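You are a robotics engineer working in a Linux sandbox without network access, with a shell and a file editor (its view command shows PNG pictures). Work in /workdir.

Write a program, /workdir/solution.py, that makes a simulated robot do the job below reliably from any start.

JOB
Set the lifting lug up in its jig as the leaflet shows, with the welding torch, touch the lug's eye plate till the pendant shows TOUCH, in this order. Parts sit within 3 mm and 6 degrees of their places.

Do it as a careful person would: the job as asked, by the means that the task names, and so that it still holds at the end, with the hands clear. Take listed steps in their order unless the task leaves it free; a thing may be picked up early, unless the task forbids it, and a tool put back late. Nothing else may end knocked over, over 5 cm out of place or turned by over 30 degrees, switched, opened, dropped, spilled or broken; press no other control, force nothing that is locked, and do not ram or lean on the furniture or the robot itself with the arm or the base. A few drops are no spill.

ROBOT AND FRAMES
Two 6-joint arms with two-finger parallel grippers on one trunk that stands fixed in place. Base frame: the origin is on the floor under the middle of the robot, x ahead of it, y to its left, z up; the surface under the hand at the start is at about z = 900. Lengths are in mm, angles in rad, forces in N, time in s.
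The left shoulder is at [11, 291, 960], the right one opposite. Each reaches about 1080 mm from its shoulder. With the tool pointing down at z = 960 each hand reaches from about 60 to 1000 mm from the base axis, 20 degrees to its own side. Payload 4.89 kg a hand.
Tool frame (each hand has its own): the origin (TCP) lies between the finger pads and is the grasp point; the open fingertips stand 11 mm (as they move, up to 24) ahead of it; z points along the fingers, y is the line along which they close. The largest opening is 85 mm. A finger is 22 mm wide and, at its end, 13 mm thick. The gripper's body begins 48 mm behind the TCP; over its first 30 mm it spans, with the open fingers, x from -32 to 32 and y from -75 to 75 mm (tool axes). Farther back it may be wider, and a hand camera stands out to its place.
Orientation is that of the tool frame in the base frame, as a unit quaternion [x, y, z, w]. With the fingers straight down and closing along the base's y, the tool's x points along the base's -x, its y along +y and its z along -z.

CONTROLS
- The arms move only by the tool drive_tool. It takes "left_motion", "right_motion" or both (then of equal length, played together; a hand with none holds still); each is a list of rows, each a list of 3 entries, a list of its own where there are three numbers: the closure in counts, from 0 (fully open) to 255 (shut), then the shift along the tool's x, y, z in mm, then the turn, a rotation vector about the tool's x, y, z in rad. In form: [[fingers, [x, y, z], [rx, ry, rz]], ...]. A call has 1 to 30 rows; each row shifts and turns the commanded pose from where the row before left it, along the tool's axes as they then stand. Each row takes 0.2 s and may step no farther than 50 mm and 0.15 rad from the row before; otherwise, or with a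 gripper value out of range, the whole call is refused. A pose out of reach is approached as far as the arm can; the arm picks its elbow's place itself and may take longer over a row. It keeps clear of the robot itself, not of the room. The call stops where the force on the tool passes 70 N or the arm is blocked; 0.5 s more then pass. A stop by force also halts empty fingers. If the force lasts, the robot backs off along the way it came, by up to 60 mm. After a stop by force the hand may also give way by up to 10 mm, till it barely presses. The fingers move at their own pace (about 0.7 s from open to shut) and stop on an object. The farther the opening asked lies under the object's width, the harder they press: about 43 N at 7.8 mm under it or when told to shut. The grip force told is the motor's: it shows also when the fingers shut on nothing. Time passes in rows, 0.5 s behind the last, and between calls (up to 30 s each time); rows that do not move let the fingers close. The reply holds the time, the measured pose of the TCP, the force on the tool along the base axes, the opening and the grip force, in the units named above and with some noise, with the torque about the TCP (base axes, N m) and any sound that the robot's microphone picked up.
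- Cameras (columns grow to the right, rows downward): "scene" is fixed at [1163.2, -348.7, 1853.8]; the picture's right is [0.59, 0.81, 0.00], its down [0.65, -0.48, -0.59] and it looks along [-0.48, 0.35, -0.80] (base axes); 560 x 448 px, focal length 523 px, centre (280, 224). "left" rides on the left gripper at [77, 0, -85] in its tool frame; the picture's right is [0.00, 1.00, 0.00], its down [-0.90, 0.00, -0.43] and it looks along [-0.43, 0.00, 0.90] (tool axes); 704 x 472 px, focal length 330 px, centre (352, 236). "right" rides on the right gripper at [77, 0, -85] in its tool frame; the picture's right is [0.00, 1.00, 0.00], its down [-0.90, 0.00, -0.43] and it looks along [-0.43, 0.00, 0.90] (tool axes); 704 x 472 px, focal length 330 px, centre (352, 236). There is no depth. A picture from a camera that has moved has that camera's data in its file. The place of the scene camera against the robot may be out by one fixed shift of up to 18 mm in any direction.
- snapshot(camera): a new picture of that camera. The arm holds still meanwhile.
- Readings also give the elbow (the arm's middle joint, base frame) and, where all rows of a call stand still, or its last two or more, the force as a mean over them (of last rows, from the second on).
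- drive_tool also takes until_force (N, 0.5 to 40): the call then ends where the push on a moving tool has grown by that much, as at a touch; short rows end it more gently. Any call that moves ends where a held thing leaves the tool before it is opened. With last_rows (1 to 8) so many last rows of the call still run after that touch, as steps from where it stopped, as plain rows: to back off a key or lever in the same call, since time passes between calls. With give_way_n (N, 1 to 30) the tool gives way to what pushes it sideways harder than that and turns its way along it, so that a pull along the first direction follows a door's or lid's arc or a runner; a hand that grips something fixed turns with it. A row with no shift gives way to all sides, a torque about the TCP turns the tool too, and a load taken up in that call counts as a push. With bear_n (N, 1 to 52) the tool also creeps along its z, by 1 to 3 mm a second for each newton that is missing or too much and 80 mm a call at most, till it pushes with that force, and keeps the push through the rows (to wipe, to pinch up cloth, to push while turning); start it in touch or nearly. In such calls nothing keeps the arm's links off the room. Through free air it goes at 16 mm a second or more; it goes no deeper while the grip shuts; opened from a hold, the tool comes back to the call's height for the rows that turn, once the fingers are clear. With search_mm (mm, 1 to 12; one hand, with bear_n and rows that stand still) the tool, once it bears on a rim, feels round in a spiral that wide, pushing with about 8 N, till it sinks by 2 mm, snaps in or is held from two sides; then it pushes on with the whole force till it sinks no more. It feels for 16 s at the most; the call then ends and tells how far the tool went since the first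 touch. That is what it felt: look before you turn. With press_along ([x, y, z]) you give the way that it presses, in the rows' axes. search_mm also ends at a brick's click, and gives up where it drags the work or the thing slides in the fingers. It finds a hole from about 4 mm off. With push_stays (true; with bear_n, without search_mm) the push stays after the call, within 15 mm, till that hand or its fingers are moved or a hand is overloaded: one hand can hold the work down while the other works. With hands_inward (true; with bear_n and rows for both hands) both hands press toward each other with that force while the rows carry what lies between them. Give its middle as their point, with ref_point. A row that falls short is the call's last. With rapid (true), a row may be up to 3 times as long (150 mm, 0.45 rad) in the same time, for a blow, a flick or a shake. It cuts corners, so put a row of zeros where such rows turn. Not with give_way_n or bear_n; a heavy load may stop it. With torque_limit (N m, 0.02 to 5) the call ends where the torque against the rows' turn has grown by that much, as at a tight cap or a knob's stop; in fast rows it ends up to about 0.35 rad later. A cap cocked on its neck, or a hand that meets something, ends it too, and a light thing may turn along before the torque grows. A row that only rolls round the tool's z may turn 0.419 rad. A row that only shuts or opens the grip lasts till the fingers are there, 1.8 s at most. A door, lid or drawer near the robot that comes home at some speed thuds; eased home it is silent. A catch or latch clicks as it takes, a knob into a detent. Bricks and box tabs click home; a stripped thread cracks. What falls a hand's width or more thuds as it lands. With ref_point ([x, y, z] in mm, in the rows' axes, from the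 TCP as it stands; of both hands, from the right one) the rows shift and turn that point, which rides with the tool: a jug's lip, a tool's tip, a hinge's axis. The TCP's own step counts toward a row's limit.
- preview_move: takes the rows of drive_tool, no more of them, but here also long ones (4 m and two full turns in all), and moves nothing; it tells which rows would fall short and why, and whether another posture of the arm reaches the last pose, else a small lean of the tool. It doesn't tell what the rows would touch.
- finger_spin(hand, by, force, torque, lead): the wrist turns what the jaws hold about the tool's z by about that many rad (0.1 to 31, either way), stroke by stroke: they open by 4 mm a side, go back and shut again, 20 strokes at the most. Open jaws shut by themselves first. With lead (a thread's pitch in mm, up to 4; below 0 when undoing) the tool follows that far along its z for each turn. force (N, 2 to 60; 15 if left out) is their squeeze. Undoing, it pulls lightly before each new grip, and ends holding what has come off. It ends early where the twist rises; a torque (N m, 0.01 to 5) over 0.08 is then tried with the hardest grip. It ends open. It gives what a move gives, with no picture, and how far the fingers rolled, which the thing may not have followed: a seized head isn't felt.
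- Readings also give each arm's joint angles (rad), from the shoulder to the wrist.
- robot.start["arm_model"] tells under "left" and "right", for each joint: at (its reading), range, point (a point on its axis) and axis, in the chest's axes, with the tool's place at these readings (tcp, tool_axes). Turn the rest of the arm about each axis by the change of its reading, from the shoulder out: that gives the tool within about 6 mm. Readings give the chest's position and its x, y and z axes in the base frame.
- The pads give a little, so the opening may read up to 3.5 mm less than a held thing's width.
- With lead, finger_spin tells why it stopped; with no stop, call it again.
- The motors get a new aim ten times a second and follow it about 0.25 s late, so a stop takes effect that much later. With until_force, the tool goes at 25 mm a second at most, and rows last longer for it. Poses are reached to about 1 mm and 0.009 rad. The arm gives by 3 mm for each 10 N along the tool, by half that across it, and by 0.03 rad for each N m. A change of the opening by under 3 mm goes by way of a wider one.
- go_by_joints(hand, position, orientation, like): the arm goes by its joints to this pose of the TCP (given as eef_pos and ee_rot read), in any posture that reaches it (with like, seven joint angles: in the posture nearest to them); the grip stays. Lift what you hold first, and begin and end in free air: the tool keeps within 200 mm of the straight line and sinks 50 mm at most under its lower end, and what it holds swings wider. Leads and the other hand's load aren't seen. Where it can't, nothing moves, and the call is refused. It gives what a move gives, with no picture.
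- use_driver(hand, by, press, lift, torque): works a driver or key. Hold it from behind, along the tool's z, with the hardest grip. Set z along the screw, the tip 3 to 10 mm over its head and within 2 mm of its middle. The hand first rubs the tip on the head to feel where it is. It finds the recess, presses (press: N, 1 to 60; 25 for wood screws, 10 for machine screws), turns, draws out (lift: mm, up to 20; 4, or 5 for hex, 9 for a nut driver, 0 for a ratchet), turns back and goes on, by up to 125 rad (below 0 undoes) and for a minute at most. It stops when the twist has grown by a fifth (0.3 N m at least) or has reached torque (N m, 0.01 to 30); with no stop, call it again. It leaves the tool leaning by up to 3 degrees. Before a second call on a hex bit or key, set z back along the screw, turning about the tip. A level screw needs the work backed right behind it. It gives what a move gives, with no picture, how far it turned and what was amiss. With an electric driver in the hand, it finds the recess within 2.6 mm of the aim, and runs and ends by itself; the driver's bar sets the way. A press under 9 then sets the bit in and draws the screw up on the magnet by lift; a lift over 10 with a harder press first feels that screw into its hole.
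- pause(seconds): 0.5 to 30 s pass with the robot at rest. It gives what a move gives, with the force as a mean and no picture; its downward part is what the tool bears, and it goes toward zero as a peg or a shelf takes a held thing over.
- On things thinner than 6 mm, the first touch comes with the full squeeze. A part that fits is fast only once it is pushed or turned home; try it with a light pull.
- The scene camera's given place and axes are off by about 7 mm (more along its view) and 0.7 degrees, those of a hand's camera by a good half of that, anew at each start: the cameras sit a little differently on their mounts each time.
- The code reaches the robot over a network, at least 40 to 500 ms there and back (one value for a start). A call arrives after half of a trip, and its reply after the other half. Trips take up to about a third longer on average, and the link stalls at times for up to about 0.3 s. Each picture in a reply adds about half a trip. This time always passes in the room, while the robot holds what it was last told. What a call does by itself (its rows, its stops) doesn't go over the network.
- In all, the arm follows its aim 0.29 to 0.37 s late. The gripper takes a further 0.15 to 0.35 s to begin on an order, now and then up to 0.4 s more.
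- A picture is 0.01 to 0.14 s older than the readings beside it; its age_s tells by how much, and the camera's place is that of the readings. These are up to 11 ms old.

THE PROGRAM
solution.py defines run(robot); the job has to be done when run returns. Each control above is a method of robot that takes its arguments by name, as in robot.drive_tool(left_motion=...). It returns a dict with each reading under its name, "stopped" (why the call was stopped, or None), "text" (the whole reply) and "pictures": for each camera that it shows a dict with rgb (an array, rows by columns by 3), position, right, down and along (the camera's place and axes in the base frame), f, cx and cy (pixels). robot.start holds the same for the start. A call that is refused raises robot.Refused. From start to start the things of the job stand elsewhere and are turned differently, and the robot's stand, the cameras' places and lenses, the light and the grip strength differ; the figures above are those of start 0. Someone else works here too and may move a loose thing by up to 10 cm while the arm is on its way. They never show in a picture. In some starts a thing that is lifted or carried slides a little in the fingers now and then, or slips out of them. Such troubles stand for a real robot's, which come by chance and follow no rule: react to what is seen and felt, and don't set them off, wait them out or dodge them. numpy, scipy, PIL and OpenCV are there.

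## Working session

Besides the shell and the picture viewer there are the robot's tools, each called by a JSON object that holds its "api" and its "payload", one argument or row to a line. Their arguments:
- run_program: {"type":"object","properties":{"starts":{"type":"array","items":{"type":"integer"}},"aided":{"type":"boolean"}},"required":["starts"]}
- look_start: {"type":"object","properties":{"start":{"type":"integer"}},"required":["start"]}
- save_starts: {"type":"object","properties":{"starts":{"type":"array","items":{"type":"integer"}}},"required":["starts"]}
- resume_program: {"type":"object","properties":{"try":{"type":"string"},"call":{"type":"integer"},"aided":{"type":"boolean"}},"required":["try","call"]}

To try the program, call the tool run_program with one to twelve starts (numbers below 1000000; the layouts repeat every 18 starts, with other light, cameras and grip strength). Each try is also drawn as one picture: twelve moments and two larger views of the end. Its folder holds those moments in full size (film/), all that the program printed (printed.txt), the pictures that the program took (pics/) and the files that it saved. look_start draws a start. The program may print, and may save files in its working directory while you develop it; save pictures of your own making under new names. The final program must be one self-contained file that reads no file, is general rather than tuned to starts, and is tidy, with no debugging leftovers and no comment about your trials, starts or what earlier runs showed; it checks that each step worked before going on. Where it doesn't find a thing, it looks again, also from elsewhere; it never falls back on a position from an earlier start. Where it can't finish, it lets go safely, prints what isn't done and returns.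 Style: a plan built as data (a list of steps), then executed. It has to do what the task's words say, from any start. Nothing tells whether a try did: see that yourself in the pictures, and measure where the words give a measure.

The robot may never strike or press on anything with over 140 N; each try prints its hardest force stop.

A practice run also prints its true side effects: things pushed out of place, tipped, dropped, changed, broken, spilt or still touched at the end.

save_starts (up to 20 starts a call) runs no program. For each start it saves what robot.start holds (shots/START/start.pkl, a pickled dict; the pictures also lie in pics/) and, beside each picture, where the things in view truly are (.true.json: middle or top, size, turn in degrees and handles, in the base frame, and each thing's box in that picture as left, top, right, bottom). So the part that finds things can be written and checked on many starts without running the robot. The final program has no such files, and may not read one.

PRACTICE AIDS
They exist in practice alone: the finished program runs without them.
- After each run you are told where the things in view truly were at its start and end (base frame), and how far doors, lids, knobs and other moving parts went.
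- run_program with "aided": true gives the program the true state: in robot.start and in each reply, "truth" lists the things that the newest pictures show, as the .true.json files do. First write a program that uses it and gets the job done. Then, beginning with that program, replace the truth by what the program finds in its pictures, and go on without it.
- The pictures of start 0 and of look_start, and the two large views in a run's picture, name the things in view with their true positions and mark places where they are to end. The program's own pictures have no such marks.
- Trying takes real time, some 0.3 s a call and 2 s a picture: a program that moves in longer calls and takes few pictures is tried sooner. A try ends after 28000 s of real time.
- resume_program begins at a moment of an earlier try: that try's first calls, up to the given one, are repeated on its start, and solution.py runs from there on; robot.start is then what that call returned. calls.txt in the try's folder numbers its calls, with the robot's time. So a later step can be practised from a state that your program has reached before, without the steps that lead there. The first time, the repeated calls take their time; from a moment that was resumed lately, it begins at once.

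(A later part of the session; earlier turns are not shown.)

View /tmp/o.png

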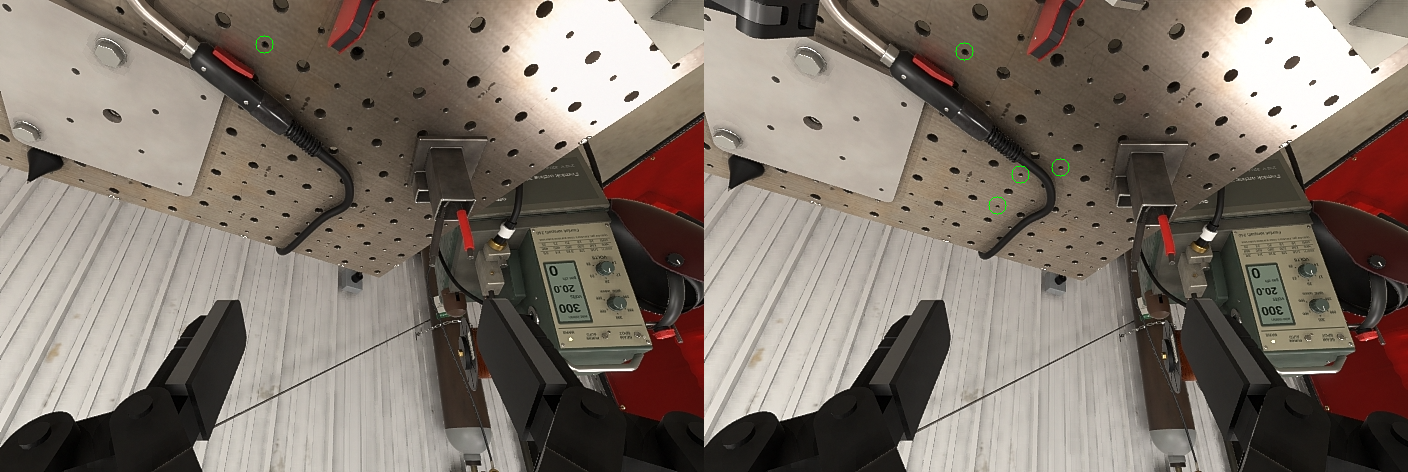

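```bash
cd /workdir; ls; ls dev; wc -l dev/p*.py; cat dev/build.sh
```

```text
dev
pics
runs
shots
solution.py
start0
arm.py
build.sh
cal0.py
cal1.py
dbg.py
drops.py
ds.py
ed.py
exp_handover.py
holds.py
lib0.py
lib1.py
lost0.py
lost1.py
lost2.py
lost3.py
lost4.py
meas.py
mk.sh
mock.py
mont.py
p1_geo.py
p2_vision.py
p3_motion.py
p4_cell.py
p5_steps.py
p6_torch.py
p7_plan.py
plan_t.py
plan_t2.py
plan_t3.py
resume.sh
rv.py
vt.py
x18.npy
x5.npy
x6.npy
x_drops.py
x_slip.py
  246 dev/p1_geo.py
  398 dev/p2_vision.py
  251 dev/p3_motion.py
  318 dev/p4_cell.py
  362 dev/p5_steps.py
  247 dev/p6_torch.py
   36 dev/p7_plan.py
   14 dev/plan_t.py
   36 dev/plan_t2.py
   28 dev/plan_t3.py
 1936 total
#!/bin/bash
# build.sh [final]: joins the parts into solution.py, with the debug wrapper unless "final"
cd /workdir; cat dev/p[1-7]_*.py > solution.py
[ "$1" = final ] || cat dev/dbg.py $1 >> solution.py
python3 -m py_compile solution.py && rm -rf __pycache__
```

```bash
cd /workdir; cat dev/p1_geo.py dev/p3_motion.py
```

```text
"""Sets a lifting lug up in its jig and touches its eye plate with the welding torch.

Things are found by fitting edge models to the hand cameras' pictures; the cameras are
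calibrated on the holes of the bench. Lengths are in mm, angles in degrees, forces in N.
A pose is a 4 x 4 matrix in the base frame.
"""
import itertools
from collections import Counter, namedtuple
from contextlib import suppress
from functools import lru_cache

import cv2
import numpy as np
from numpy.linalg import inv, norm
from scipy.ndimage import maximum_filter
from scipy.optimize import least_squares
from scipy.spatial import ConvexHull
from scipy.spatial.transform import Rotation


class Failed(Exception):
    """A step did not work out."""


# ---------------------------------------------------------------- geometry

def pose(x=0.0, y=0.0, z=0.0, yaw=0.0, pitch=0.0, roll=0.0):
    T = np.eye(4)
    T[:3, :3] = Rotation.from_euler("ZYX", [yaw, pitch, roll], degrees=True).as_matrix()
    T[:3, 3] = x, y, z
    return T


def twist(v):
    """The pose of a shift and a rotation vector (rad)."""
    T = np.eye(4)
    T[:3, :3] = Rotation.from_rotvec(v[3:]).as_matrix()
    T[:3, 3] = v[:3]
    return T


def untwist(T):
    return np.r_[T[:3, 3], Rotation.from_matrix(T[:3, :3]).as_rotvec()]


def put(T, points):
    return np.asarray(points, float) @ T[:3, :3].T + T[:3, 3]


def placed(T, point):
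    """T's attitude at another point."""
    T = T.copy()
    T[:3, 3] = point
    return T


def shifted(T, by):
    return placed(T, T[:3, 3] + by)


def between(A, B, share):
    return A @ twist(untwist(inv(A) @ B) * share)


def apart(A, B):
    """Distance and angle between two poses."""
    v = untwist(inv(A) @ B)
    return norm(v[:3]), np.degrees(norm(v[3:]))


def heading(v):
    return np.degrees(np.arctan2(v[1], v[0]))


def unit(v):
    return v / (norm(v, axis=-1, keepdims=True) + 1e-12)


def box(xs, ys, zs):
    return np.array(list(itertools.product(xs, ys, zs)), float)


def circle(r, x=0.0, y=0.0, n=20, start=0, end=360):
    a = np.radians(np.linspace(start, end, n, endpoint=end - start < 360))
    return np.c_[x + r * np.cos(a), y + r * np.sin(a)]


def rectangle(length, width, x=0.0, y=0.0):
    return np.array([[1, 1], [-1, 1], [-1, -1], [1, -1]]) * [length / 2, width / 2] + [x, y]


def prism(outline, axis, *levels):
    """A flat outline set at each of these levels along an axis."""
    return np.vstack([np.insert(np.array(outline, float), axis, v, axis=1) for v in levels])


def rod(a, b, ra, rb=None):
    """A cylinder or cone from a to b."""
    a, b = np.array(a, float), np.array(b, float)
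    across = np.linalg.svd((b - a)[None])[2][1:]
    ring = circle(1.0, n=24) @ across
    return np.vstack([a + ra * ring, b + (rb or ra) * ring])


class Shape:
    """Convex solids with openings, kept as face planes and as points along the edges.

    An opening is an outline, the axis that it goes through and its two levels on that axis.
    Of rounded solids only the flanks are looked for, of hidden ones nothing.
    """

    def __init__(self, solids, openings=(), rounded=(), hidden=(), step=3.0):
        self.hulls, self.corners, edges = [], [], []
        for k, points in enumerate([*solids, *rounded, *hidden]):
            hull = ConvexHull(points)
            self.hulls.append(np.unique(hull.equations.round(6), axis=0))
            self.corners.append(points[hull.vertices])
            normals = hull.equations[:, :3]
            for i, (face, neighbours) in enumerate(zip(hull.simplices, hull.neighbors)):
                for corner, j in enumerate(neighbours):
                    bend = normals[i] @ normals[j]
                    if j > i and bend < 0.9999:
                        shown = k < len(solids) + (bend > 0.8) * len(rounded)
                        edges.append((*points[np.delete(face, corner)], normals[i], normals[j], shown))
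        for outline, axis, levels in openings:
            for side, level in zip((-1, 1), levels):
                rim, out = prism(outline, axis, level), side * np.eye(3)[axis]
                edges += [(a, b, out, 0 * out, True) for a, b in zip(rim, np.roll(rim, 1, 0))]
        rows = []
        for a, b, n1, n2, shown in edges:
            length = norm(b - a)
            n = int(np.ceil(length / step))
            rows += [np.r_[a + (b - a) * (i + 0.5) / n, (b - a) / length, n1, n2, shown * length / n]
                     for i in range(n)]
        self.points, self.along, self.n1, self.n2, length = np.split(np.array(rows), [3, 6, 9, 12], 1)
        self.length = length[:, 0]
        self.sharp = (self.n1 * self.n2).sum(1) < 0.8
        self.skin = np.vstack([self.points, *self.corners])
        self.balls = np.array([[*c.mean(0), norm(c - c.mean(0), axis=1).max()] for c in self.corners])
        self.middle = (self.skin.min(0) + self.skin.max(0)) / 2
        self.radius = norm(self.skin - self.middle, axis=1).max()

    def distance(self, points):
        """How far each point is outside the shape (at least)."""
        return np.min([(points @ h[:, :3].T + h[:, 3]).max(1) for h in self.hulls], axis=0)

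    def hides(self, points, eye):
        """Which of the points the shape hides from the eye."""
        hit = np.zeros(len(points), bool)
        if not len(points):
            return hit
        rays, reach, middle = unit(eye - points), norm(eye - points, axis=1), points.mean(0)
        aside = norm(np.cross(self.balls[:, :3] - middle, unit(eye - middle)), axis=1)
        for h in itertools.compress(self.hulls, aside < self.balls[:, 3] + norm(points - middle, axis=1).max()):
            rate = rays @ h[:, :3].T + 1e-9
            t = -(points @ h[:, :3].T + h[:, 3]) / rate
            enter = np.where(rate < 0, t, 0.0).max(1).clip(0)
            leave = np.where(rate > 0, t, np.inf).min(1)
            hit |= np.minimum(leave, reach) - enter > 0.3
        return hit


def clearance(bodies, obstacles, enough=30.0):
    """The smallest gap between two lists of (shape, pose)."""
    gap = enough
    for (a, A), (b, B) in itertools.product(bodies, obstacles):
        if norm(put(A, a.middle) - put(B, b.middle)) - a.radius - b.radius < gap:
            for p, q, T in ((a, b, inv(B) @ A), (b, a, inv(A) @ B)):
                points = put(T, p.skin)
                near = ((points > q.skin.min(0) - gap) & (points < q.skin.max(0) + gap)).all(1)
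                if near.any():
                    gap = min(gap, q.distance(points[near]).min())
    return gap


# ---------------------------------------------------------------- the things

BENCH = 900.0
HOLE_PITCH = 50.8
UP = np.array([0.0, 0.0, 1.0])

JIG = Shape([box((-80, 80), (-65, 65), (2, 15.3)), box((-18, 18), (36, 56), (15.3, 92.3))]
            + [np.vstack([rod((x, -10, 15.3), (x, -10, 25), 5), rod((x, -10, 25), (x, -10, 30), 3.3)])
               for x in (-38, 38)], [(circle(8.3, 0, 72.5), 1, (36, 56))])
PAD = Shape([box((-50, 50), (-28, 28), (-4, 4))],
            [(o, 2, (-4, 4)) for o in (circle(5.2, -38), circle(5.2, 38), rectangle(24.4, 6.6),
                                       rectangle(5.4, 12.4, 0, -15), rectangle(5.4, 12.4, 0, 15))])
# The upright plates have their origin in the middle of the shoulder, the pin under its head.
EYE = Shape([prism([(-26, 0), (26, 0), *circle(22, 0, 48, 13, 0, 180)], 1, -3, 3),
             box((-12, 12), (-3, 3), (-7.6, 0))], [(circle(8.3, 0, 48), 1, (-3, 3))], step=2)
GUSSET = Shape([prism([(-11.5, 0), (11.5, 0), (11.5, 12), (-1.5, 30), (-11.5, 30)], 1, -2.5, 2.5),
                box((-6, 6), (-2.5, 2.5), (-7.6, 0))], step=1.5)
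PIN = Shape([np.vstack([rod((-21.8, 0, 0), (-19.8, 0, 0), 12, 14), rod((-19.8, 0, 0), (0, 0, 0), 14)]),
             np.vstack([rod((0, 0, 0), (74, 0, 0), 8), rod((74, 0, 0), (78, 0, 0), 8, 5.6)])])
BOARD = Shape([box((-130, 130), (-85, 85), (0, 8))]
              + [box((x - 4, x + 4), (-75, -5), (8, 16)) for x in (-95, -45)]
              + [box((23, 87), ys, (8, 26)) for ys in ((34, 44.3), (51.7, 62))]
              + [box(xs, (32, 64), (8, 22)) for xs in ((-111.5, -101.2), (-94.8, -41.2), (-34.8, -24.5))],
              hidden=[box((50, 80), (y - 4, y + 4), (8, 29)) for y in (-35, -4)], step=4)
PENDANT = Shape([box((-77, 77), (-60, 60), (0, 60))], [(rectangle(60, 17, -4, 6), 2, (0, 67))],
                hidden=[rod((54, 42, 60), (54, 42, 88), 17)], step=4)
LEAFLET = Shape([prism([(-96, 0), (-93, 0), (56, 263), (53, 265)], 0, -210, 210),
                 box((-210, 210), (-93, 94), (0, 3))]
                + [prism([(-91, 3), (85, 3), (21, 202)], 0, x - 1.5, x + 1.5) for x in (-125, 125)], step=6)
ANGLE = Shape([box((-110, 94), (-79, -3), (0, 9.5)),
               prism([*circle(29, 91, 29, 7, -90, 90), *circle(29, -91, 29, 7, 90, 270)], 1, -3, 3)],
              hidden=[box((-46, -28), (3, 92), (0, 87)), rod((-125, -53, 0), (-125, -53, 43), 13)], step=5)


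def along_nozzle(s):
    return np.array([-175.6, 22.7, 0.0]) + s * unit(np.array([-1.0, 1.0, 0.0]))


# The torch lies along x from its handle, with the neck bent toward y.
WIRE_TIP = along_nozzle(82.3)
TORCH = Shape([np.vstack([rod(along_nozzle(18), along_nozzle(53), 11.7), rod(along_nozzle(53), along_nozzle(73), 11.7, 8.3)]),
               rod(along_nozzle(9), along_nozzle(18), 12.4)],
              rounded=[rod((-85, 0, 0), (52, 0, 0), 17.3, 18.3), rod((52, 0, 0), (70, 0, 0), 18.3, 13),
                       rod((70, 0, 0), (130, 0, 0), 13, 11), rod((-85, 0, 0), (-103, 0, 0), 11.7),
                       rod((-103, 0, 0), (-142, 0, 0), 8), rod((-142, 0, 0), (-157, 5, 0), 8),
                       rod((-157, 5, 0), along_nozzle(0), 8), rod(along_nozzle(0), along_nozzle(9), 12.4)],
              hidden=[box((-75, -20), (15, 29), (-7, 7))])
NOZZLE = Shape([rod(along_nozzle(0), WIRE_TIP, 12, 8)])
DISPLAY = Shape([box((-34, 26), (-2.5, 14.5), (66, 67))])
PATCH = Shape([box((-90, 90), (-90, 90), (25, 30))], step=30)
TABLE = Shape([box((250, 1300), (-700, 900), (-40, 0))], step=2000)


def finger_reach(width):
    """How far the fingertips stand ahead of the TCP at this opening."""
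    return np.sqrt(57.15 ** 2 - (width / 2 - 5) ** 2) - 32.1


@lru_cache(None)
def gripper(width):
    tip, y = finger_reach(width), width / 2
    side = [prism([(y, tip), (y + 7, tip), (y + 13, tip - 7), (y + 13, tip - 38), (y, tip - 38)], 0, -11, 11),
            prism([(y + 6, tip - 38), (y + 30, tip - 38), (75, -36), (75, -95), (y + 6, tip - 58)], 0, -14, 14),
            prism([(y - 1, tip - 47), (y + 12, tip - 41), (y + 14, tip - 52), (20, -70), (5, -65)], 0, -20, 20),
            box((-17, 17), (55, 75), (-95, -36))]
    body = [np.vstack([box((-14, 14), (-38, 38), (-48,)), box((-39, 39), (-44, 44), (-100, -150))]),
            box((-57, -32), (-19, 19), (-130, -85))]
    return Shape(side + [s * [1, -1, 1] for s in side] + body, step=5)


CAMERA_BODY = Shape([box((36, 100), (-24, 24), (-117, -81))], step=5)


# ---------------------------------------------------------------- moving

SHUT = 255
LENS = pose(77, 0, -85)
STEEPEST = 58


class Dropped(Failed):
    """The held thing has left the fingers."""


def pointing(point, yaw, lean=0.0, roll=0.0):
    """A tool pose with the fingers down, leaning toward the yaw's direction and rolled about it."""
    return pose(*point, yaw) @ pose(roll=-roll) @ pose(pitch=180 - lean)


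def watching(point, distance, yaw, tilt):
    """The tool pose from which its camera sees the point above the fingers."""
    return pointing(point, yaw, tilt - 13) @ pose(pitch=-13) @ pose(z=-distance) @ pose(pitch=13) @ inv(LENS)


def back(T, distance):
    return T @ pose(z=-distance)


def slant(T):
    """The tool's angle from pointing straight down."""
    return np.degrees(np.arccos(np.clip(-T[2, 2], -1, 1)))


def righted(T, limit=0):
    """The tool pose turned toward pointing down, till it slants by this angle at most."""
    turn = unit(np.cross(T[:3, 2], -UP)) * np.radians(max(0, slant(T) - max(limit, 0)))
    return placed(twist(np.r_[0, 0, 0, turn]) @ T, T[:3, 3])


class Hand:
    """One arm with its gripper and camera."""

    def __init__(self, cell, side):
        self.cell, self.side = cell, side
        self.mirror = np.array([1.0, 1.0 if side == "right" else -1.0, 1.0])
        self.closure = self.counts(self.width)
        self.load = None
        self.mount, self.sightings = np.zeros(6), []

    def reading(self, name):
        return self.cell.readings[f"{self.side}_{name}"]

    @property
    def pose(self):
        return twist(np.r_[self.reading("eef_pos"), Rotation.from_quat(self.reading("ee_rot")).as_rotvec()])

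    @property
    def width(self):
        return self.reading("width")

    @property
    def force(self):
        return np.array(self.reading("contact_force"))

    @property
    def other(self):
        return self.cell.left if self is self.cell.right else self.cell.right

    @property
    def held(self):
        """Where the held thing is."""
        return self.pose @ self.load.pose

    def holding(self, T):
        """The tool pose that puts the held thing at T."""
        return T @ inv(self.load.pose)

    def note_hold(self, T):
        self.load = self.load._replace(pose=inv(self.pose) @ T)

    @staticmethod
    def counts(width):
        return int(np.clip(round(3 * (85 - width)), 0, SHUT))

    def posture(self, T):
        """For a tool pose: balls (middle, radius) that fill the arm, its stretch and its wrist's angle."""
        x, y, z = (T[:3, :3] * self.mirror[:, None] * self.mirror).T
        base, wrist = np.array([60.0, -420.0, 960.0]), T[:3, 3] * self.mirror - 242 * z
        swing = heading(wrist - base) - np.degrees(np.arcsin(min(1, 134 / norm((wrist - base)[:2]))))
        out, side = pose(yaw=swing)[:3, :2].T
        link = unit(np.cross(z, side))
        forearm = wrist - 100 * link - 134 * side
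        stretch = norm(forearm - base)
        rise = np.arctan2((forearm - base)[2], (forearm - base) @ out) + np.arccos(
            np.clip((stretch ** 2 + 425 ** 2 - 392 ** 2) / (850 * stretch), -1, 1))
        elbow = base + 425 * (np.cos(rise) * out + np.sin(rise) * UP)
        links = [(base + 138 * side, elbow + 138 * side, 58), (elbow, elbow + 150 * side, 62), (elbow, forearm, 46),
                 (forearm - 10 * side, forearm + 134 * side, 46), (wrist - 120 * link, wrist, 46),
                 (wrist - 25 * z, wrist + 110 * z, 44)]
        balls = np.vstack([np.c_[np.linspace(a, b, int(norm(b - a) / 30) + 2) * self.mirror,
                                 np.full(int(norm(b - a) / 30) + 2, r)] for a, b, r in links])
        return balls, stretch, self.mirror[1] * np.degrees(np.arctan2(-link @ y, -link @ x))

    def reaches(self, T):
        _, stretch, angle = self.posture(T)
        return 220 < stretch < 803 and abs(angle) < 171 and slant(T) < STEEPEST

    def bulk(self, T):
        hand = np.array([[80, 0, -99, 30], [-44, 0, -108, 28], [0, 55, -50, 24], [0, -55, -50, 24],
                         [0, 55, -80, 24], [0, -55, -80, 24], [0, 0, -75, 38], [0, 0, -10, 28]], float)
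        return np.vstack([self.posture(T)[0], np.c_[put(T, hand[:, :3]), hand[:, 3]]])

    def gap(self, T, obstacles, width=None, load=None, enough=30.0):
        """The room between the arm at this pose, with what it holds, and the obstacles."""
        bodies = [(gripper(round(self.width if width is None else width)), T), (CAMERA_BODY, T)]
        if load:
            bodies.append((load.shape, T @ load.pose))
        balls = self.posture(T)[0]
        arm = [(shape.distance(put(inv(P), balls[:, :3])) - balls[:, 3]).min() for shape, P in obstacles]
        return clearance(bodies, obstacles, min([enough, *arm]))

    def gap_to_other(self, T, other_at=None):
        a, b = self.bulk(T), self.other.bulk(self.other.pose if other_at is None else other_at)
        return (norm(a[:, None, :3] - b[:, :3], axis=2) - a[:, 3:] - b[:, 3]).min()

    def leeway(self, T):
        """The room at this pose from the things on the bench, the other arm and what that holds."""
        carried = [(self.other.load.shape, self.other.held)] if self.other.load else []
        return min(self.gap(T, self.cell.things() + carried, load=self.load), self.gap_to_other(T) - 15)

    def line(self, A, B, step, turn):
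        """Poses along a straight line; the tool turns the way that keeps the wrist in its range."""
        angles = np.unwrap([self.posture(between(A, B, s))[2] for s in np.linspace(0, 1, 7)], period=360)
        extra = 360 * round((angles[-1] - self.posture(B)[2]) / 360)
        at = lambda s: between(A, B, s) @ pose(yaw=extra * s)
        angle = max(apart(at(s), at(s + 0.1))[1] for s in np.arange(10) / 10) * 10
        n = int(max(apart(A, B)[0] / step, angle / turn)) + 1
        return [at(s) for s in np.linspace(0, 1, n + 1)]

    def drive(self, steps, **options):
        """Plays these shifts and turns; tells whether something stopped them."""
        rows = [[self.closure, v[:3].tolist(), v[3:].tolist()] for v in steps]
        for first in range(0, len(rows), 30):
            reply = self.cell.call("drive_tool", **{self.side + "_motion": rows[first:first + 30]}, **options)
            if self.load and self.width < self.load.width - 3.5:
                self.cell.lost_at = put(self.held, self.load.shape.middle)
                self.open(self.load.width + 10)
                raise Dropped("the thing slipped out of the fingers")
            if reply["stopped"]:
                return True
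        return False

    def rest(self, rows=3, **options):
        return self.drive(np.zeros((rows, 6)), **options)

    def press(self, direction, force, rows=10):
        """Pushes gently this way while giving way to all sides."""
        self.rest(rows, bear_n=force, give_way_n=1.5, press_along=(direction @ self.pose[:3, :3]).tolist())

    def hemmed_in(self, direction):
        """Whether the held thing, eased off what it stands on, meets something when moved a little this way."""
        eased = shifted(self.pose, 1.5 * UP)
        self.move(eased)
        met = self.move(shifted(eased, 3 * direction), step=0.5, until_force=2.5)
        self.move(eased)
        return met

    def move(self, *way, step=45.0, turn=7.5, **options):
        """Goes through these poses in straight lines; tells whether something stopped it."""
        poses = [self.pose]
        for T in way:
            poses += self.line(poses[-1], T, step, turn)[1:]
        steps = [untwist(inv(a) @ b) for a, b in zip(poses, poses[1:])]
        return self.drive(steps + [np.zeros(6)] * 2, **options)

    def go(self, *way, **options):
        """Moves through free air."""
        if self.move(*way, **options) or apart(self.pose, way[-1])[0] > 20:
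            raise Failed(f"the {self.side} arm did not get where it was sent")

    def settle(self, T, within=0.7):
        for _ in range(4):
            distance, angle = apart(self.pose, T)
            if distance < within and angle < 0.7 * within:
                break
            self.move(between(self.pose, T, 0.8))

    def passable(self, way, needed):
        """Whether the arm can go through these poses with this much room."""
        A = self.pose
        longest, steepest = max(808, self.posture(A)[1] + 0.5), max(STEEPEST, slant(A)) + 5
        poses = (P for a, b in zip([A, *way], way) for P in self.line(a, b, 20, 10)[1:])
        return all(self.posture(P)[1] < longest and slant(P) < steepest and self.leeway(P) > needed for P in poses)

    def route(self, T):
        """A free way to T, or None."""
        A = self.pose
        needed = min(15, self.leeway(A) - 1, self.leeway(T) - 1)
        raised = lambda P, z: shifted(P, UP * max(0, z - P[2, 3]))
        aside = self.mirror * [400, -250, 1250]
        ways = [[raised(A, z), raised(T, z), T] for z in (0, 1050, 1110, 1200, 1300)]
        for z in (1110, 1250):
            up, over = raised(A, z), raised(T, z)
            ways += [[up, righted(up), righted(over), over, T], [up, raised(back(T, 70), z), back(T, 70), T],
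                     [up, placed(righted(A), aside), placed(righted(T), aside), over, T]]
        return next((way for way in ways if self.passable(way, needed)), None)

    def sidestep(self):
        """Moves a little way toward where there is more room and the arm is less stretched."""
        A, needed = self.pose, self.leeway(self.pose) - 2
        ease = lambda T: self.leeway(T) + (min(self.gap_to_other(T), 120) - slant(T) - max(self.posture(T)[1], 760)) / 4
        shifts = [50 * unit(np.array(d)) for d in itertools.product((-1, 0, 1), (-1, 0, 1), (0, 1)) if any(d)]
        spots = [shifted(P, by) for P in (A, righted(A, slant(A) - 12)) for by in shifts]
        for T in sorted(spots, key=ease, reverse=True):
            if self.passable([T], needed):
                self.move(T, step=15, until_force=10)
                return

    def travel(self, T):
        for _ in range(3):
            if way := self.route(T):
                self.go(*way, step=30 if self.load else 45)
                return
            self.sidestep()
        raise Failed(f"there is no free way for the {self.side} arm")

    def open(self, width):
        self.load, self.closure = None, self.counts(width)
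        if self.rest(4):
            self.rest(4)

    def shut(self):
        self.closure = SHUT
        self.rest(5)

    def grip(self, load):
        """Shuts on a thing; opens again and backs off if it is not between the fingers."""
        opening = self.width
        self.shut()
        if abs(self.width - load.width) > 3:
            self.open(opening)
            self.go(back(self.pose, 50))
            raise Failed(f"the {self.side} hand did not catch hold")
        self.load = load._replace(width=self.width)

    def look(self):
        picture = self.cell.call("snapshot", camera=self.side)["pictures"][self.side]
        hands = [(gripper(round(h.width)), h.pose) for h in (self.cell.right, self.cell.left)]
        view = View(picture, self.mount, hands)
        if len(self.sightings) < 12 and not self.load:
            self.sightings.append((view, bench_holes(view)))
        return view
```

```bash
cd /workdir; cat dev/p4_cell.py
```

```text
# ---------------------------------------------------------------- the parts and how they are held

# A grasp: the tool's pose in the part's frame, the part's width there, the opening, and a cost.
Grasp = namedtuple("Grasp", "pose width opening cost")
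Load = namedtuple("Load", "shape pose width name")
# A part: the grasps for setting it in; its poses on the lug (whose frame is the pad's, with y toward the post),
# how far it may be off there, how deep it goes in and how wide of its seat it comes down; its places on the
# board and the depth of their slots; the attitudes in which it may lie about, those in which it lies flat,
# the lines on which it can be pinched then (a point, the way of closing and the width), and the rolls that
# leave it looking the same.
Part = namedtuple("Part", "shape grasps seats slack depth berth rests slot fallen flat lines rolls", defaults=[(0,)])


def grasp(tips, yaw, width, opening, cost, lean=0.0, roll=0.0):
    """The grasp that has the closed fingertips at this point."""
    return Grasp(back(pointing(tips, yaw, lean, roll), finger_reach(width)), width, opening, cost)


@lru_cache(None)
def pinches(name):
    """The grasps from all round a part's lines, the firmest first."""
    part, found = PARTS[name], []
    for (point, way, width), angle, flip, aside, past in itertools.product(
            part.lines, range(0, 360, 10), (0, 180), (-10, 0, 10), (1.4, 4.5, 9)):
        tips = pose(*point) @ way @ pose(pitch=angle) @ pose(aside, 0, past, flip)
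        x, y, z = put(inv(tips), part.shape.skin).T
        on_pads, in_palm = (abs(x) < 11) & (z < 0), (abs(x) < 22) & (z < -38)
        if not in_palm.any() and abs(y[on_pads]).max(initial=0) < width / 2 + 1:
            cost = (9 - past) / 8 + abs(aside) / 20 + norm(point - part.shape.middle) / 30
            found += [Grasp(back(tips, finger_reach(width)), width, min(width + more, 85), cost + dearer)
                      for more, dearer in ((12, 0), (5, 0.8))]
    return sorted(found, key=lambda g: g.cost)


PAD_OPENING = 66
PAD_GRASPS = [grasp((end * x, aside, 4 - depth), 90 - 90 * end * side, 56, PAD_OPENING,
                    (37 - x) / 60 + (6.5 - depth) / 3 + abs(roll) / 8 + abs(aside) / 8 + (side < 0) * 0.8, roll=roll)
              for end, x, side, depth, roll, aside in itertools.product(
                  (1, -1), (37, 28, 15), (1, -1), (6.5, 5, 3.5), (0, 6, -6), (0, 2.5, -2.5))]
PIN_GRASPS = [Grasp(back(pointing((x, 0, 0), yaw, lean), finger_reach(28) - 8), 28, 40,
                    (x + 13) / 30 + abs(lean) / 40 + yaw / 300)
              for x, yaw, lean in itertools.product((-13, -5), (0, 180), range(-40, 41, 10))]
PIN_ROLLS = (0, 20, -20, 30, -30, 40, -40)
UPRIGHT = (3, 0.5, 0.5, 2, 1, 1)
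ON_A_FACE = (0, 90), (0, -90)
ALONG_X, ALONG_Y, ALONG_Z, ACROSS_SLOPE = pose(yaw=90), pose(), pose(roll=90), pose(pitch=-36) @ pose(yaw=90)
OUTER_GUSSET = Part(
    GUSSET, [grasp((9.5, 0, 7), yaw, 5, 20, yaw / 360) for yaw in (0, 180)],
    seats=[pose(0, -15, 4, -90)], slack=UPRIGHT, depth=7.6, berth=4,
    rests=[pose(x, 48, 18, yaw) for yaw in (90, -90) for x in (-38, -98)], slot=11.6,
    fallen=lying(GUSSET, 15, *ON_A_FACE, *((pitch, 0) for pitch in (0, 54, -54, 90, -90, 126, 180))),
    flat=lying(GUSSET, 30, *ON_A_FACE),
    lines=[((0, 0, 10), ALONG_Y, 5), ((-6, 0, 21), ALONG_Y, 5), ((0, 0, 9.5), ALONG_X, 23), ((0, 0, 4), ALONG_X, 23),
           ((-3.7, 0, 11.2), ALONG_Z, 37.6), ((0, 0, 6), ACROSS_SLOPE, 25.7)])
PARTS = {
    "pad": Part(
        PAD, PAD_GRASPS,
        seats=[pose(), pose(yaw=180)], slack=(0.5, 0.5, 1, 0.5, 0.5, 0.5), depth=15, berth=0,
        rests=[], slot=0,
        fallen=lying(PAD, 7, (0, 0), (0, 30), (20, 0), (0, 90)), flat=lying(PAD, 30, (0, 0), (0, 180)),
        lines=[((x, 0, 0), ALONG_Y, 56) for x in (0, 25, -25, 42, -42)] + [((0, y, 0), ALONG_Z, 8) for y in (15, -15)],
        rolls=(0, 180)),
    "eye plate": Part(
        EYE, [grasp((0, 0, 44), yaw, 6, 25, 0) for yaw in (0, 180)],
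        seats=[pose(z=4), pose(z=4, yaw=180)], slack=UPRIGHT, depth=7.6, berth=0,
        rests=[pose(55, 48, 17.7, yaw) for yaw in (0, 180)], slot=16,
        fallen=lying(EYE, 8, (0, 90), (0, 70), (0, 110), (0, 0), (95, 0), (29, 0)), flat=lying(EYE, 30, *ON_A_FACE),
        lines=[((x, 0, z), ALONG_Y, 6) for x, z in ((0, 30), (12, 38), (-12, 38), (0, 10))]
        + [((0, 0, z), ALONG_X, width) for z, width in ((35, 47), (50, 44.3), (12, 50.6))]
        + [((0, 0, 31.2), ALONG_Z, 77.6)]),
    "inner gusset": OUTER_GUSSET._replace(seats=[pose(0, 15, 4, 90)]),
    "outer gusset": OUTER_GUSSET,
    "pin": Part(
        PIN, PIN_GRASPS,
        seats=[pose(0, -3, 52, 90)], slack=(5, 1, 1, 0, 0.3, 1), depth=78, berth=0,
        rests=[pose(64.5, -52, 30, 90)], slot=0,
        fallen=lying(PIN, 6, (4.4, 0)) + lying(PIN, 360, (-90, 0)), flat=lying(PIN, 30, (4.4, 0)),
        lines=[((x, 0, 0), ALONG_Y, width) for x, width in ((-11, 28), (20, 16), (50, 16))],
        rolls=range(0, 360, 3)),
}
SHAPES = {name: thing.shape for name, thing in (KINDS | PARTS).items()}
FURNITURE = ("leaflet", "pendant", "steel angle")
LUG_ON_JIG = pose(0, -10, 20)
SEATED = (2.5, 5)
IN_FINGERS = np.array([1, 0, 1, 0, 1, 0])
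# Overviews of the bench: the point looked at, the tool's yaw and the camera's tilt.
OUTLOOKS = [((500, -120), 0, 0), ((800, -50), 20, 28), ((500, 230), 90, 30), ((600, -330), -40, 10),
            ((620, 60), 45, 24), ((420, -150), -90, 15), ((860, 120), 40, 40)]


# ---------------------------------------------------------------- the work cell

class Cell:
    """The robot, and what it knows of the things on the bench."""

    def __init__(self, robot):
        self.robot, self.readings = robot, dict(robot.start)
        self.right, self.left = Hand(self, "right"), Hand(self, "left")
        self.grid = None
        self.poses, self.seated, self.reached = {}, [], set()
        self.doubted, self.missed, self.album = {}, [], {}
        self.lost_at = self.torch_home = self.handover = None

    def call(self, control, **arguments):
        reply = getattr(self.robot, control)(**arguments)
        self.readings.update(reply)
        return reply

    @property
    def level(self):
        return BENCH if self.grid is None else self.grid[2, 3]

    @property
    def lug(self):
        return self.poses["pad"] if self.seated else self.poses["jig"] @ LUG_ON_JIG

    @property
    def achieved(self):
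        in_hand = {"torch"} if self.left.load and not self.right.load or "touch" in self.reached else set()
        return {*self.seated, *self.reached} - {"torch"} | in_hand

    def on_board(self, name):
        return name in self.poses and all(abs((inv(self.poses["board"]) @ self.poses[name])[:2, 3]) < (130, 85))

    def off_seat(self, name):
        """How far a part is from its seat, as a distance and an angle."""
        seats = [self.lug @ seat for seat in PARTS[name].seats]
        poses = [self.poses[name] @ pose(roll=roll) for roll in PARTS[name].rolls] if name in self.poses else []
        return min((apart(T, S) for T in poses for S in seats), key=sum, default=(np.inf, np.inf))

    def free_rests(self, name):
        others = [self.poses[n] for n in PARTS if n != name and n in self.poses]
        rests = [self.poses["board"] @ rest for rest in PARTS[name].rests]
        return [rest for rest in rests if all(apart(rest, T)[0] > 25 for T in others)]

    def things(self, *but):
        return [(SHAPES[n], T) for n, T in self.poses.items() if n not in but] + [(TABLE, pose(z=self.level))]

    def room(self, T, width, *but):
        """The right arm's room at this pose; it keeps a wider berth round the furniture."""
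        furniture = [(SHAPES[n], self.poses[n]) for n in FURNITURE if n in self.poses]
        return min(self.right.gap(T, self.things(*but, *FURNITURE), width, enough=3),
                   self.right.gap(T, furniture, width, enough=9) - 6) if self.right.reaches(T) else -99

    def update(self, name, T):
        """Notes where a thing is; what stands on it goes along."""
        if name in self.poses:
            riders = {"jig": self.seated, "board": [n for n in PARTS if self.on_board(n)]}
            for rider in set(riders.get(name, [])) & set(self.poses):
                self.poses[rider] = T @ inv(self.poses[name]) @ self.poses[rider]
        self.poses[name] = T

    def remember(self, subject, views):
        """Keeps pictures from a time when the places of all parts are known."""
        if set(PARTS) <= set(self.poses):
            self.album[subject] = views, dict(self.poses)

    def overview(self, point, yaw, tilt):
        self.right.travel(watching((*point, self.level), 490, yaw, tilt))
        return self.right.look()

    def inspect(self, shape, T, but=(), distance=215, count=2):
        """Close pictures of a thing from different sides."""
        hand, points = self.right, put(T, shape.skin[::len(shape.skin) // 60 + 1])
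        options, views = [], []
        for yaw, tilt, farther in itertools.product(range(-180, 180, 30), (18, 35, 50), (0, 70)):
            W = watching(put(T, shape.middle), distance + farther, yaw, tilt)
            if hand.reaches(W) and hand.leeway(W) > 20:
                eye = (W @ LENS)[:3, 3]
                hidden = np.any([s.hides(put(inv(P), points), put(inv(P), eye)) for s, P in self.things(*but)], 0)
                turn = abs(hand.posture(W)[2] - hand.posture(hand.pose)[2])
                options.append((hidden.mean() + tilt / 150 + farther / 300 + turn / 900, unit(eye - points.mean(0)), W))
        while options and len(views) < count:
            _, side, W = min(options, key=lambda o: o[0])
            if hand.route(W):
                hand.travel(W)
                views.append(hand.look())
                options = [o for o in options if o[1] @ side < np.cos(np.radians(27))]
            options = [o for o in options if o[2] is not W]
        if not views:
            raise Failed("there is no place to look from")
        return views

    def guesses(self, name):
        """Where a thing may be: where it was, then wherever the overviews show something like it."""
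        kind, outlooks = KINDS[name], OUTLOOKS
        if name in self.poses:
            yield self.poses[name]
            outlooks = sorted(OUTLOOKS, key=lambda o: norm(self.poses[name][:2, 3] - o[0]))
        for outlook in outlooks:
            for T, score in find(kind, [self.overview(*outlook)], self.level)[:1]:
                if score > kind.good - 0.12:
                    yield T

    def locate(self, name):
        """Measures a thing from close by; gives the pictures."""
        kind = KINDS[name]
        for guess in self.guesses(name):
            self.update(name, guess)
            own = [name, *self.seated] if name == "jig" else [name]
            views = self.inspect(NOZZLE if name == "torch" else kind.shape, guess, own, 290 if name == "board" else 215)
            if len(self.right.sightings) < 12:
                self.grid = calibrate(self.right.sightings)
            T, score = fit(kind.shape, guess, views, kind.slack, self.things(name), FAR)
            if score > kind.good:
                self.update(name, T)
                if name in ("jig", "board"):
                    self.remember(name, views)
                return views
        raise Failed(f"the {name} was not found")

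    def still_there(self, name, views, others=()):
        """Whether these pictures show a thing where it was; once found again at that place, it is trusted."""
        here = self.poses[name]
        T, score = fit(SHAPES[name], here, views, (2, 2, 0.3, 0.3, 0.3, 2), [*self.things(name), *others])
        if score > 0.45 and np.hypot(*apart(T, here)) < 3:
            return True
        before = self.doubted.pop(name, None)
        if before is not None and np.hypot(*apart(before, here)) < 3:
            return True
        self.doubted[name] = here
        return False

    def judge(self, name, views, margin):
        """A part's pose in or over its seat and its score; standing proud has to score better by the margin."""
        part, others = PARTS[name], self.things(name)
        seat, way_out = self.lug @ part.seats[0], np.array([-1, 0, 0]) if name == "pin" else UP
        T, score = fit(part.shape, seat, views, part.slack, others, NEAR)
        guesses = [seat @ pose(*way_out * d) for d in np.arange(3.8, min(part.depth, 30) + 1, 3.8)]
        proud, likelier = best_fit(part.shape, guesses, views, part.slack, others, NEAR)
        return (proud, likelier) if likelier > score + margin else (T, score)

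    def check_lug(self, *new):
        """Measures the jig, and notes which parts sit in it as they should."""
        views = self.locate("jig")
        expected, self.seated = [name for name in PARTS if name in (*self.seated, *new)], []
        for name in expected:
            margin, enough = (0.08, 0.5) if name in new else (0.15, 0.38)
            T, score = self.judge(name, views, margin)
            if score < enough + 0.05 or apart(T, self.lug @ PARTS[name].seats[0])[0] > 2.5:
                closer = self.inspect(SHAPES[name], self.lug @ PARTS[name].seats[0], [name], 185)
                T, score = self.judge(name, closer, margin)
            self.poses[name] = T
            if score < enough:
                self.lost_at = self.poses.pop(name)[:3, 3]
            elif np.less(self.off_seat(name), SEATED).all():
                self.seated.append(name)

    def examine(self, name, guess, anyhow=False):
        """Looks closely for a part at or near this pose; tells whether it was found."""
        part, things = PARTS[name], self.things(name)
        views = self.inspect(part.shape, guess, [name], count=3)
        middle = np.r_[put(guess, part.shape.middle)[:2], self.level]
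        found = [refine(part.shape, guess, views, things)]
        for attitudes in (part.fallen, tumbled(part.shape))[:1 + anyhow]:
            if max(score for _, score in found) < 0.7:
                near = rummage(part.shape, attitudes, views, things, middle, 30, 2.5, 10)
                found += near + [refine(part.shape, T, views, things) for T, _ in near[:2]]
        T, score = max(found, key=lambda f: f[1])
        if score < 0.57 or len(views) < 2:
            return False
        T = max((T @ pose(roll=roll) for roll in part.rolls), key=lambda P: P[2, 2])
        self.poses[name] = rested(part.shape, T, things, part.flat)
        return True

    def changed_places(self):
        """Takes the kept pictures anew; gives the places where something has turned up since."""
        hand, marked = self.right, []
        for views, poses in self.album.values():
            moved = [(SHAPES[n], T) for a, b in ((poses, self.poses), (self.poses, poses)) for n, T in a.items()
                     if n not in b or np.hypot(*apart(T, b[n])) > 3]
            for old in views:
                with suppress(Failed):
                    hand.travel(old.hiders[0][1])
                    hand.settle(old.hiders[0][1], 1)
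                    view = hand.look()
                    marked.append((view, view.news(old, moved)))
        return novelties(marked, np.r_[self.lost_at[:2], self.level])

    def seek(self, name):
        """Looks for a part that may lie anyhow: where things have changed, round where it was lost, and farther out."""
        part, examined, self.right.closure = PARTS[name], [], 0
        self.locate("jig")
        for place in self.changed_places()[:3]:
            with suppress(Failed):
                if self.examine(name, pose(*place) @ pose(*-part.shape.middle), True):
                    return
        for offset in [(0, 0), *circle(220, n=6)]:
            middle = np.r_[self.lost_at[:2] + offset, self.level]
            middle[0] = max(middle[0], 360)
            with suppress(Failed):
                views = self.inspect(PATCH, pose(*middle), distance=280, count=3)
                for T, score in rummage(part.shape, part.fallen, views, self.things(name), middle, 150, 3.5, 20)[:5]:
                    if score > 0.38 and all(apart(T, other)[0] > 30 for other in examined):
                        examined.append(T)
                        if self.examine(name, T):
                            return
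        raise Failed(f"the {name} was not found")

    def locate_part(self, name):
        """Finds a part: half way in its seat, in its place on the board, where it was left, or anywhere about."""
        part = PARTS[name]
        if name in self.poses and np.less(self.off_seat(name), (35, 5)).all():
            return
        if part.rests and (name not in self.poses or self.on_board(name)):
            views = self.locate("board")
            guesses = [rest @ pose(along) for rest in self.free_rests(name) for along in (0, -5, 5)]
            T, score = best_fit(part.shape, guesses, views, part.slack, self.things(*PARTS), NEAR)
            if score > 0.58:
                self.poses[name] = T
                return
        if name in self.poses:
            if self.examine(name, self.poses[name]):
                return
            self.lost_at = self.poses.pop(name)[:3, 3]
        self.seek(name)
```

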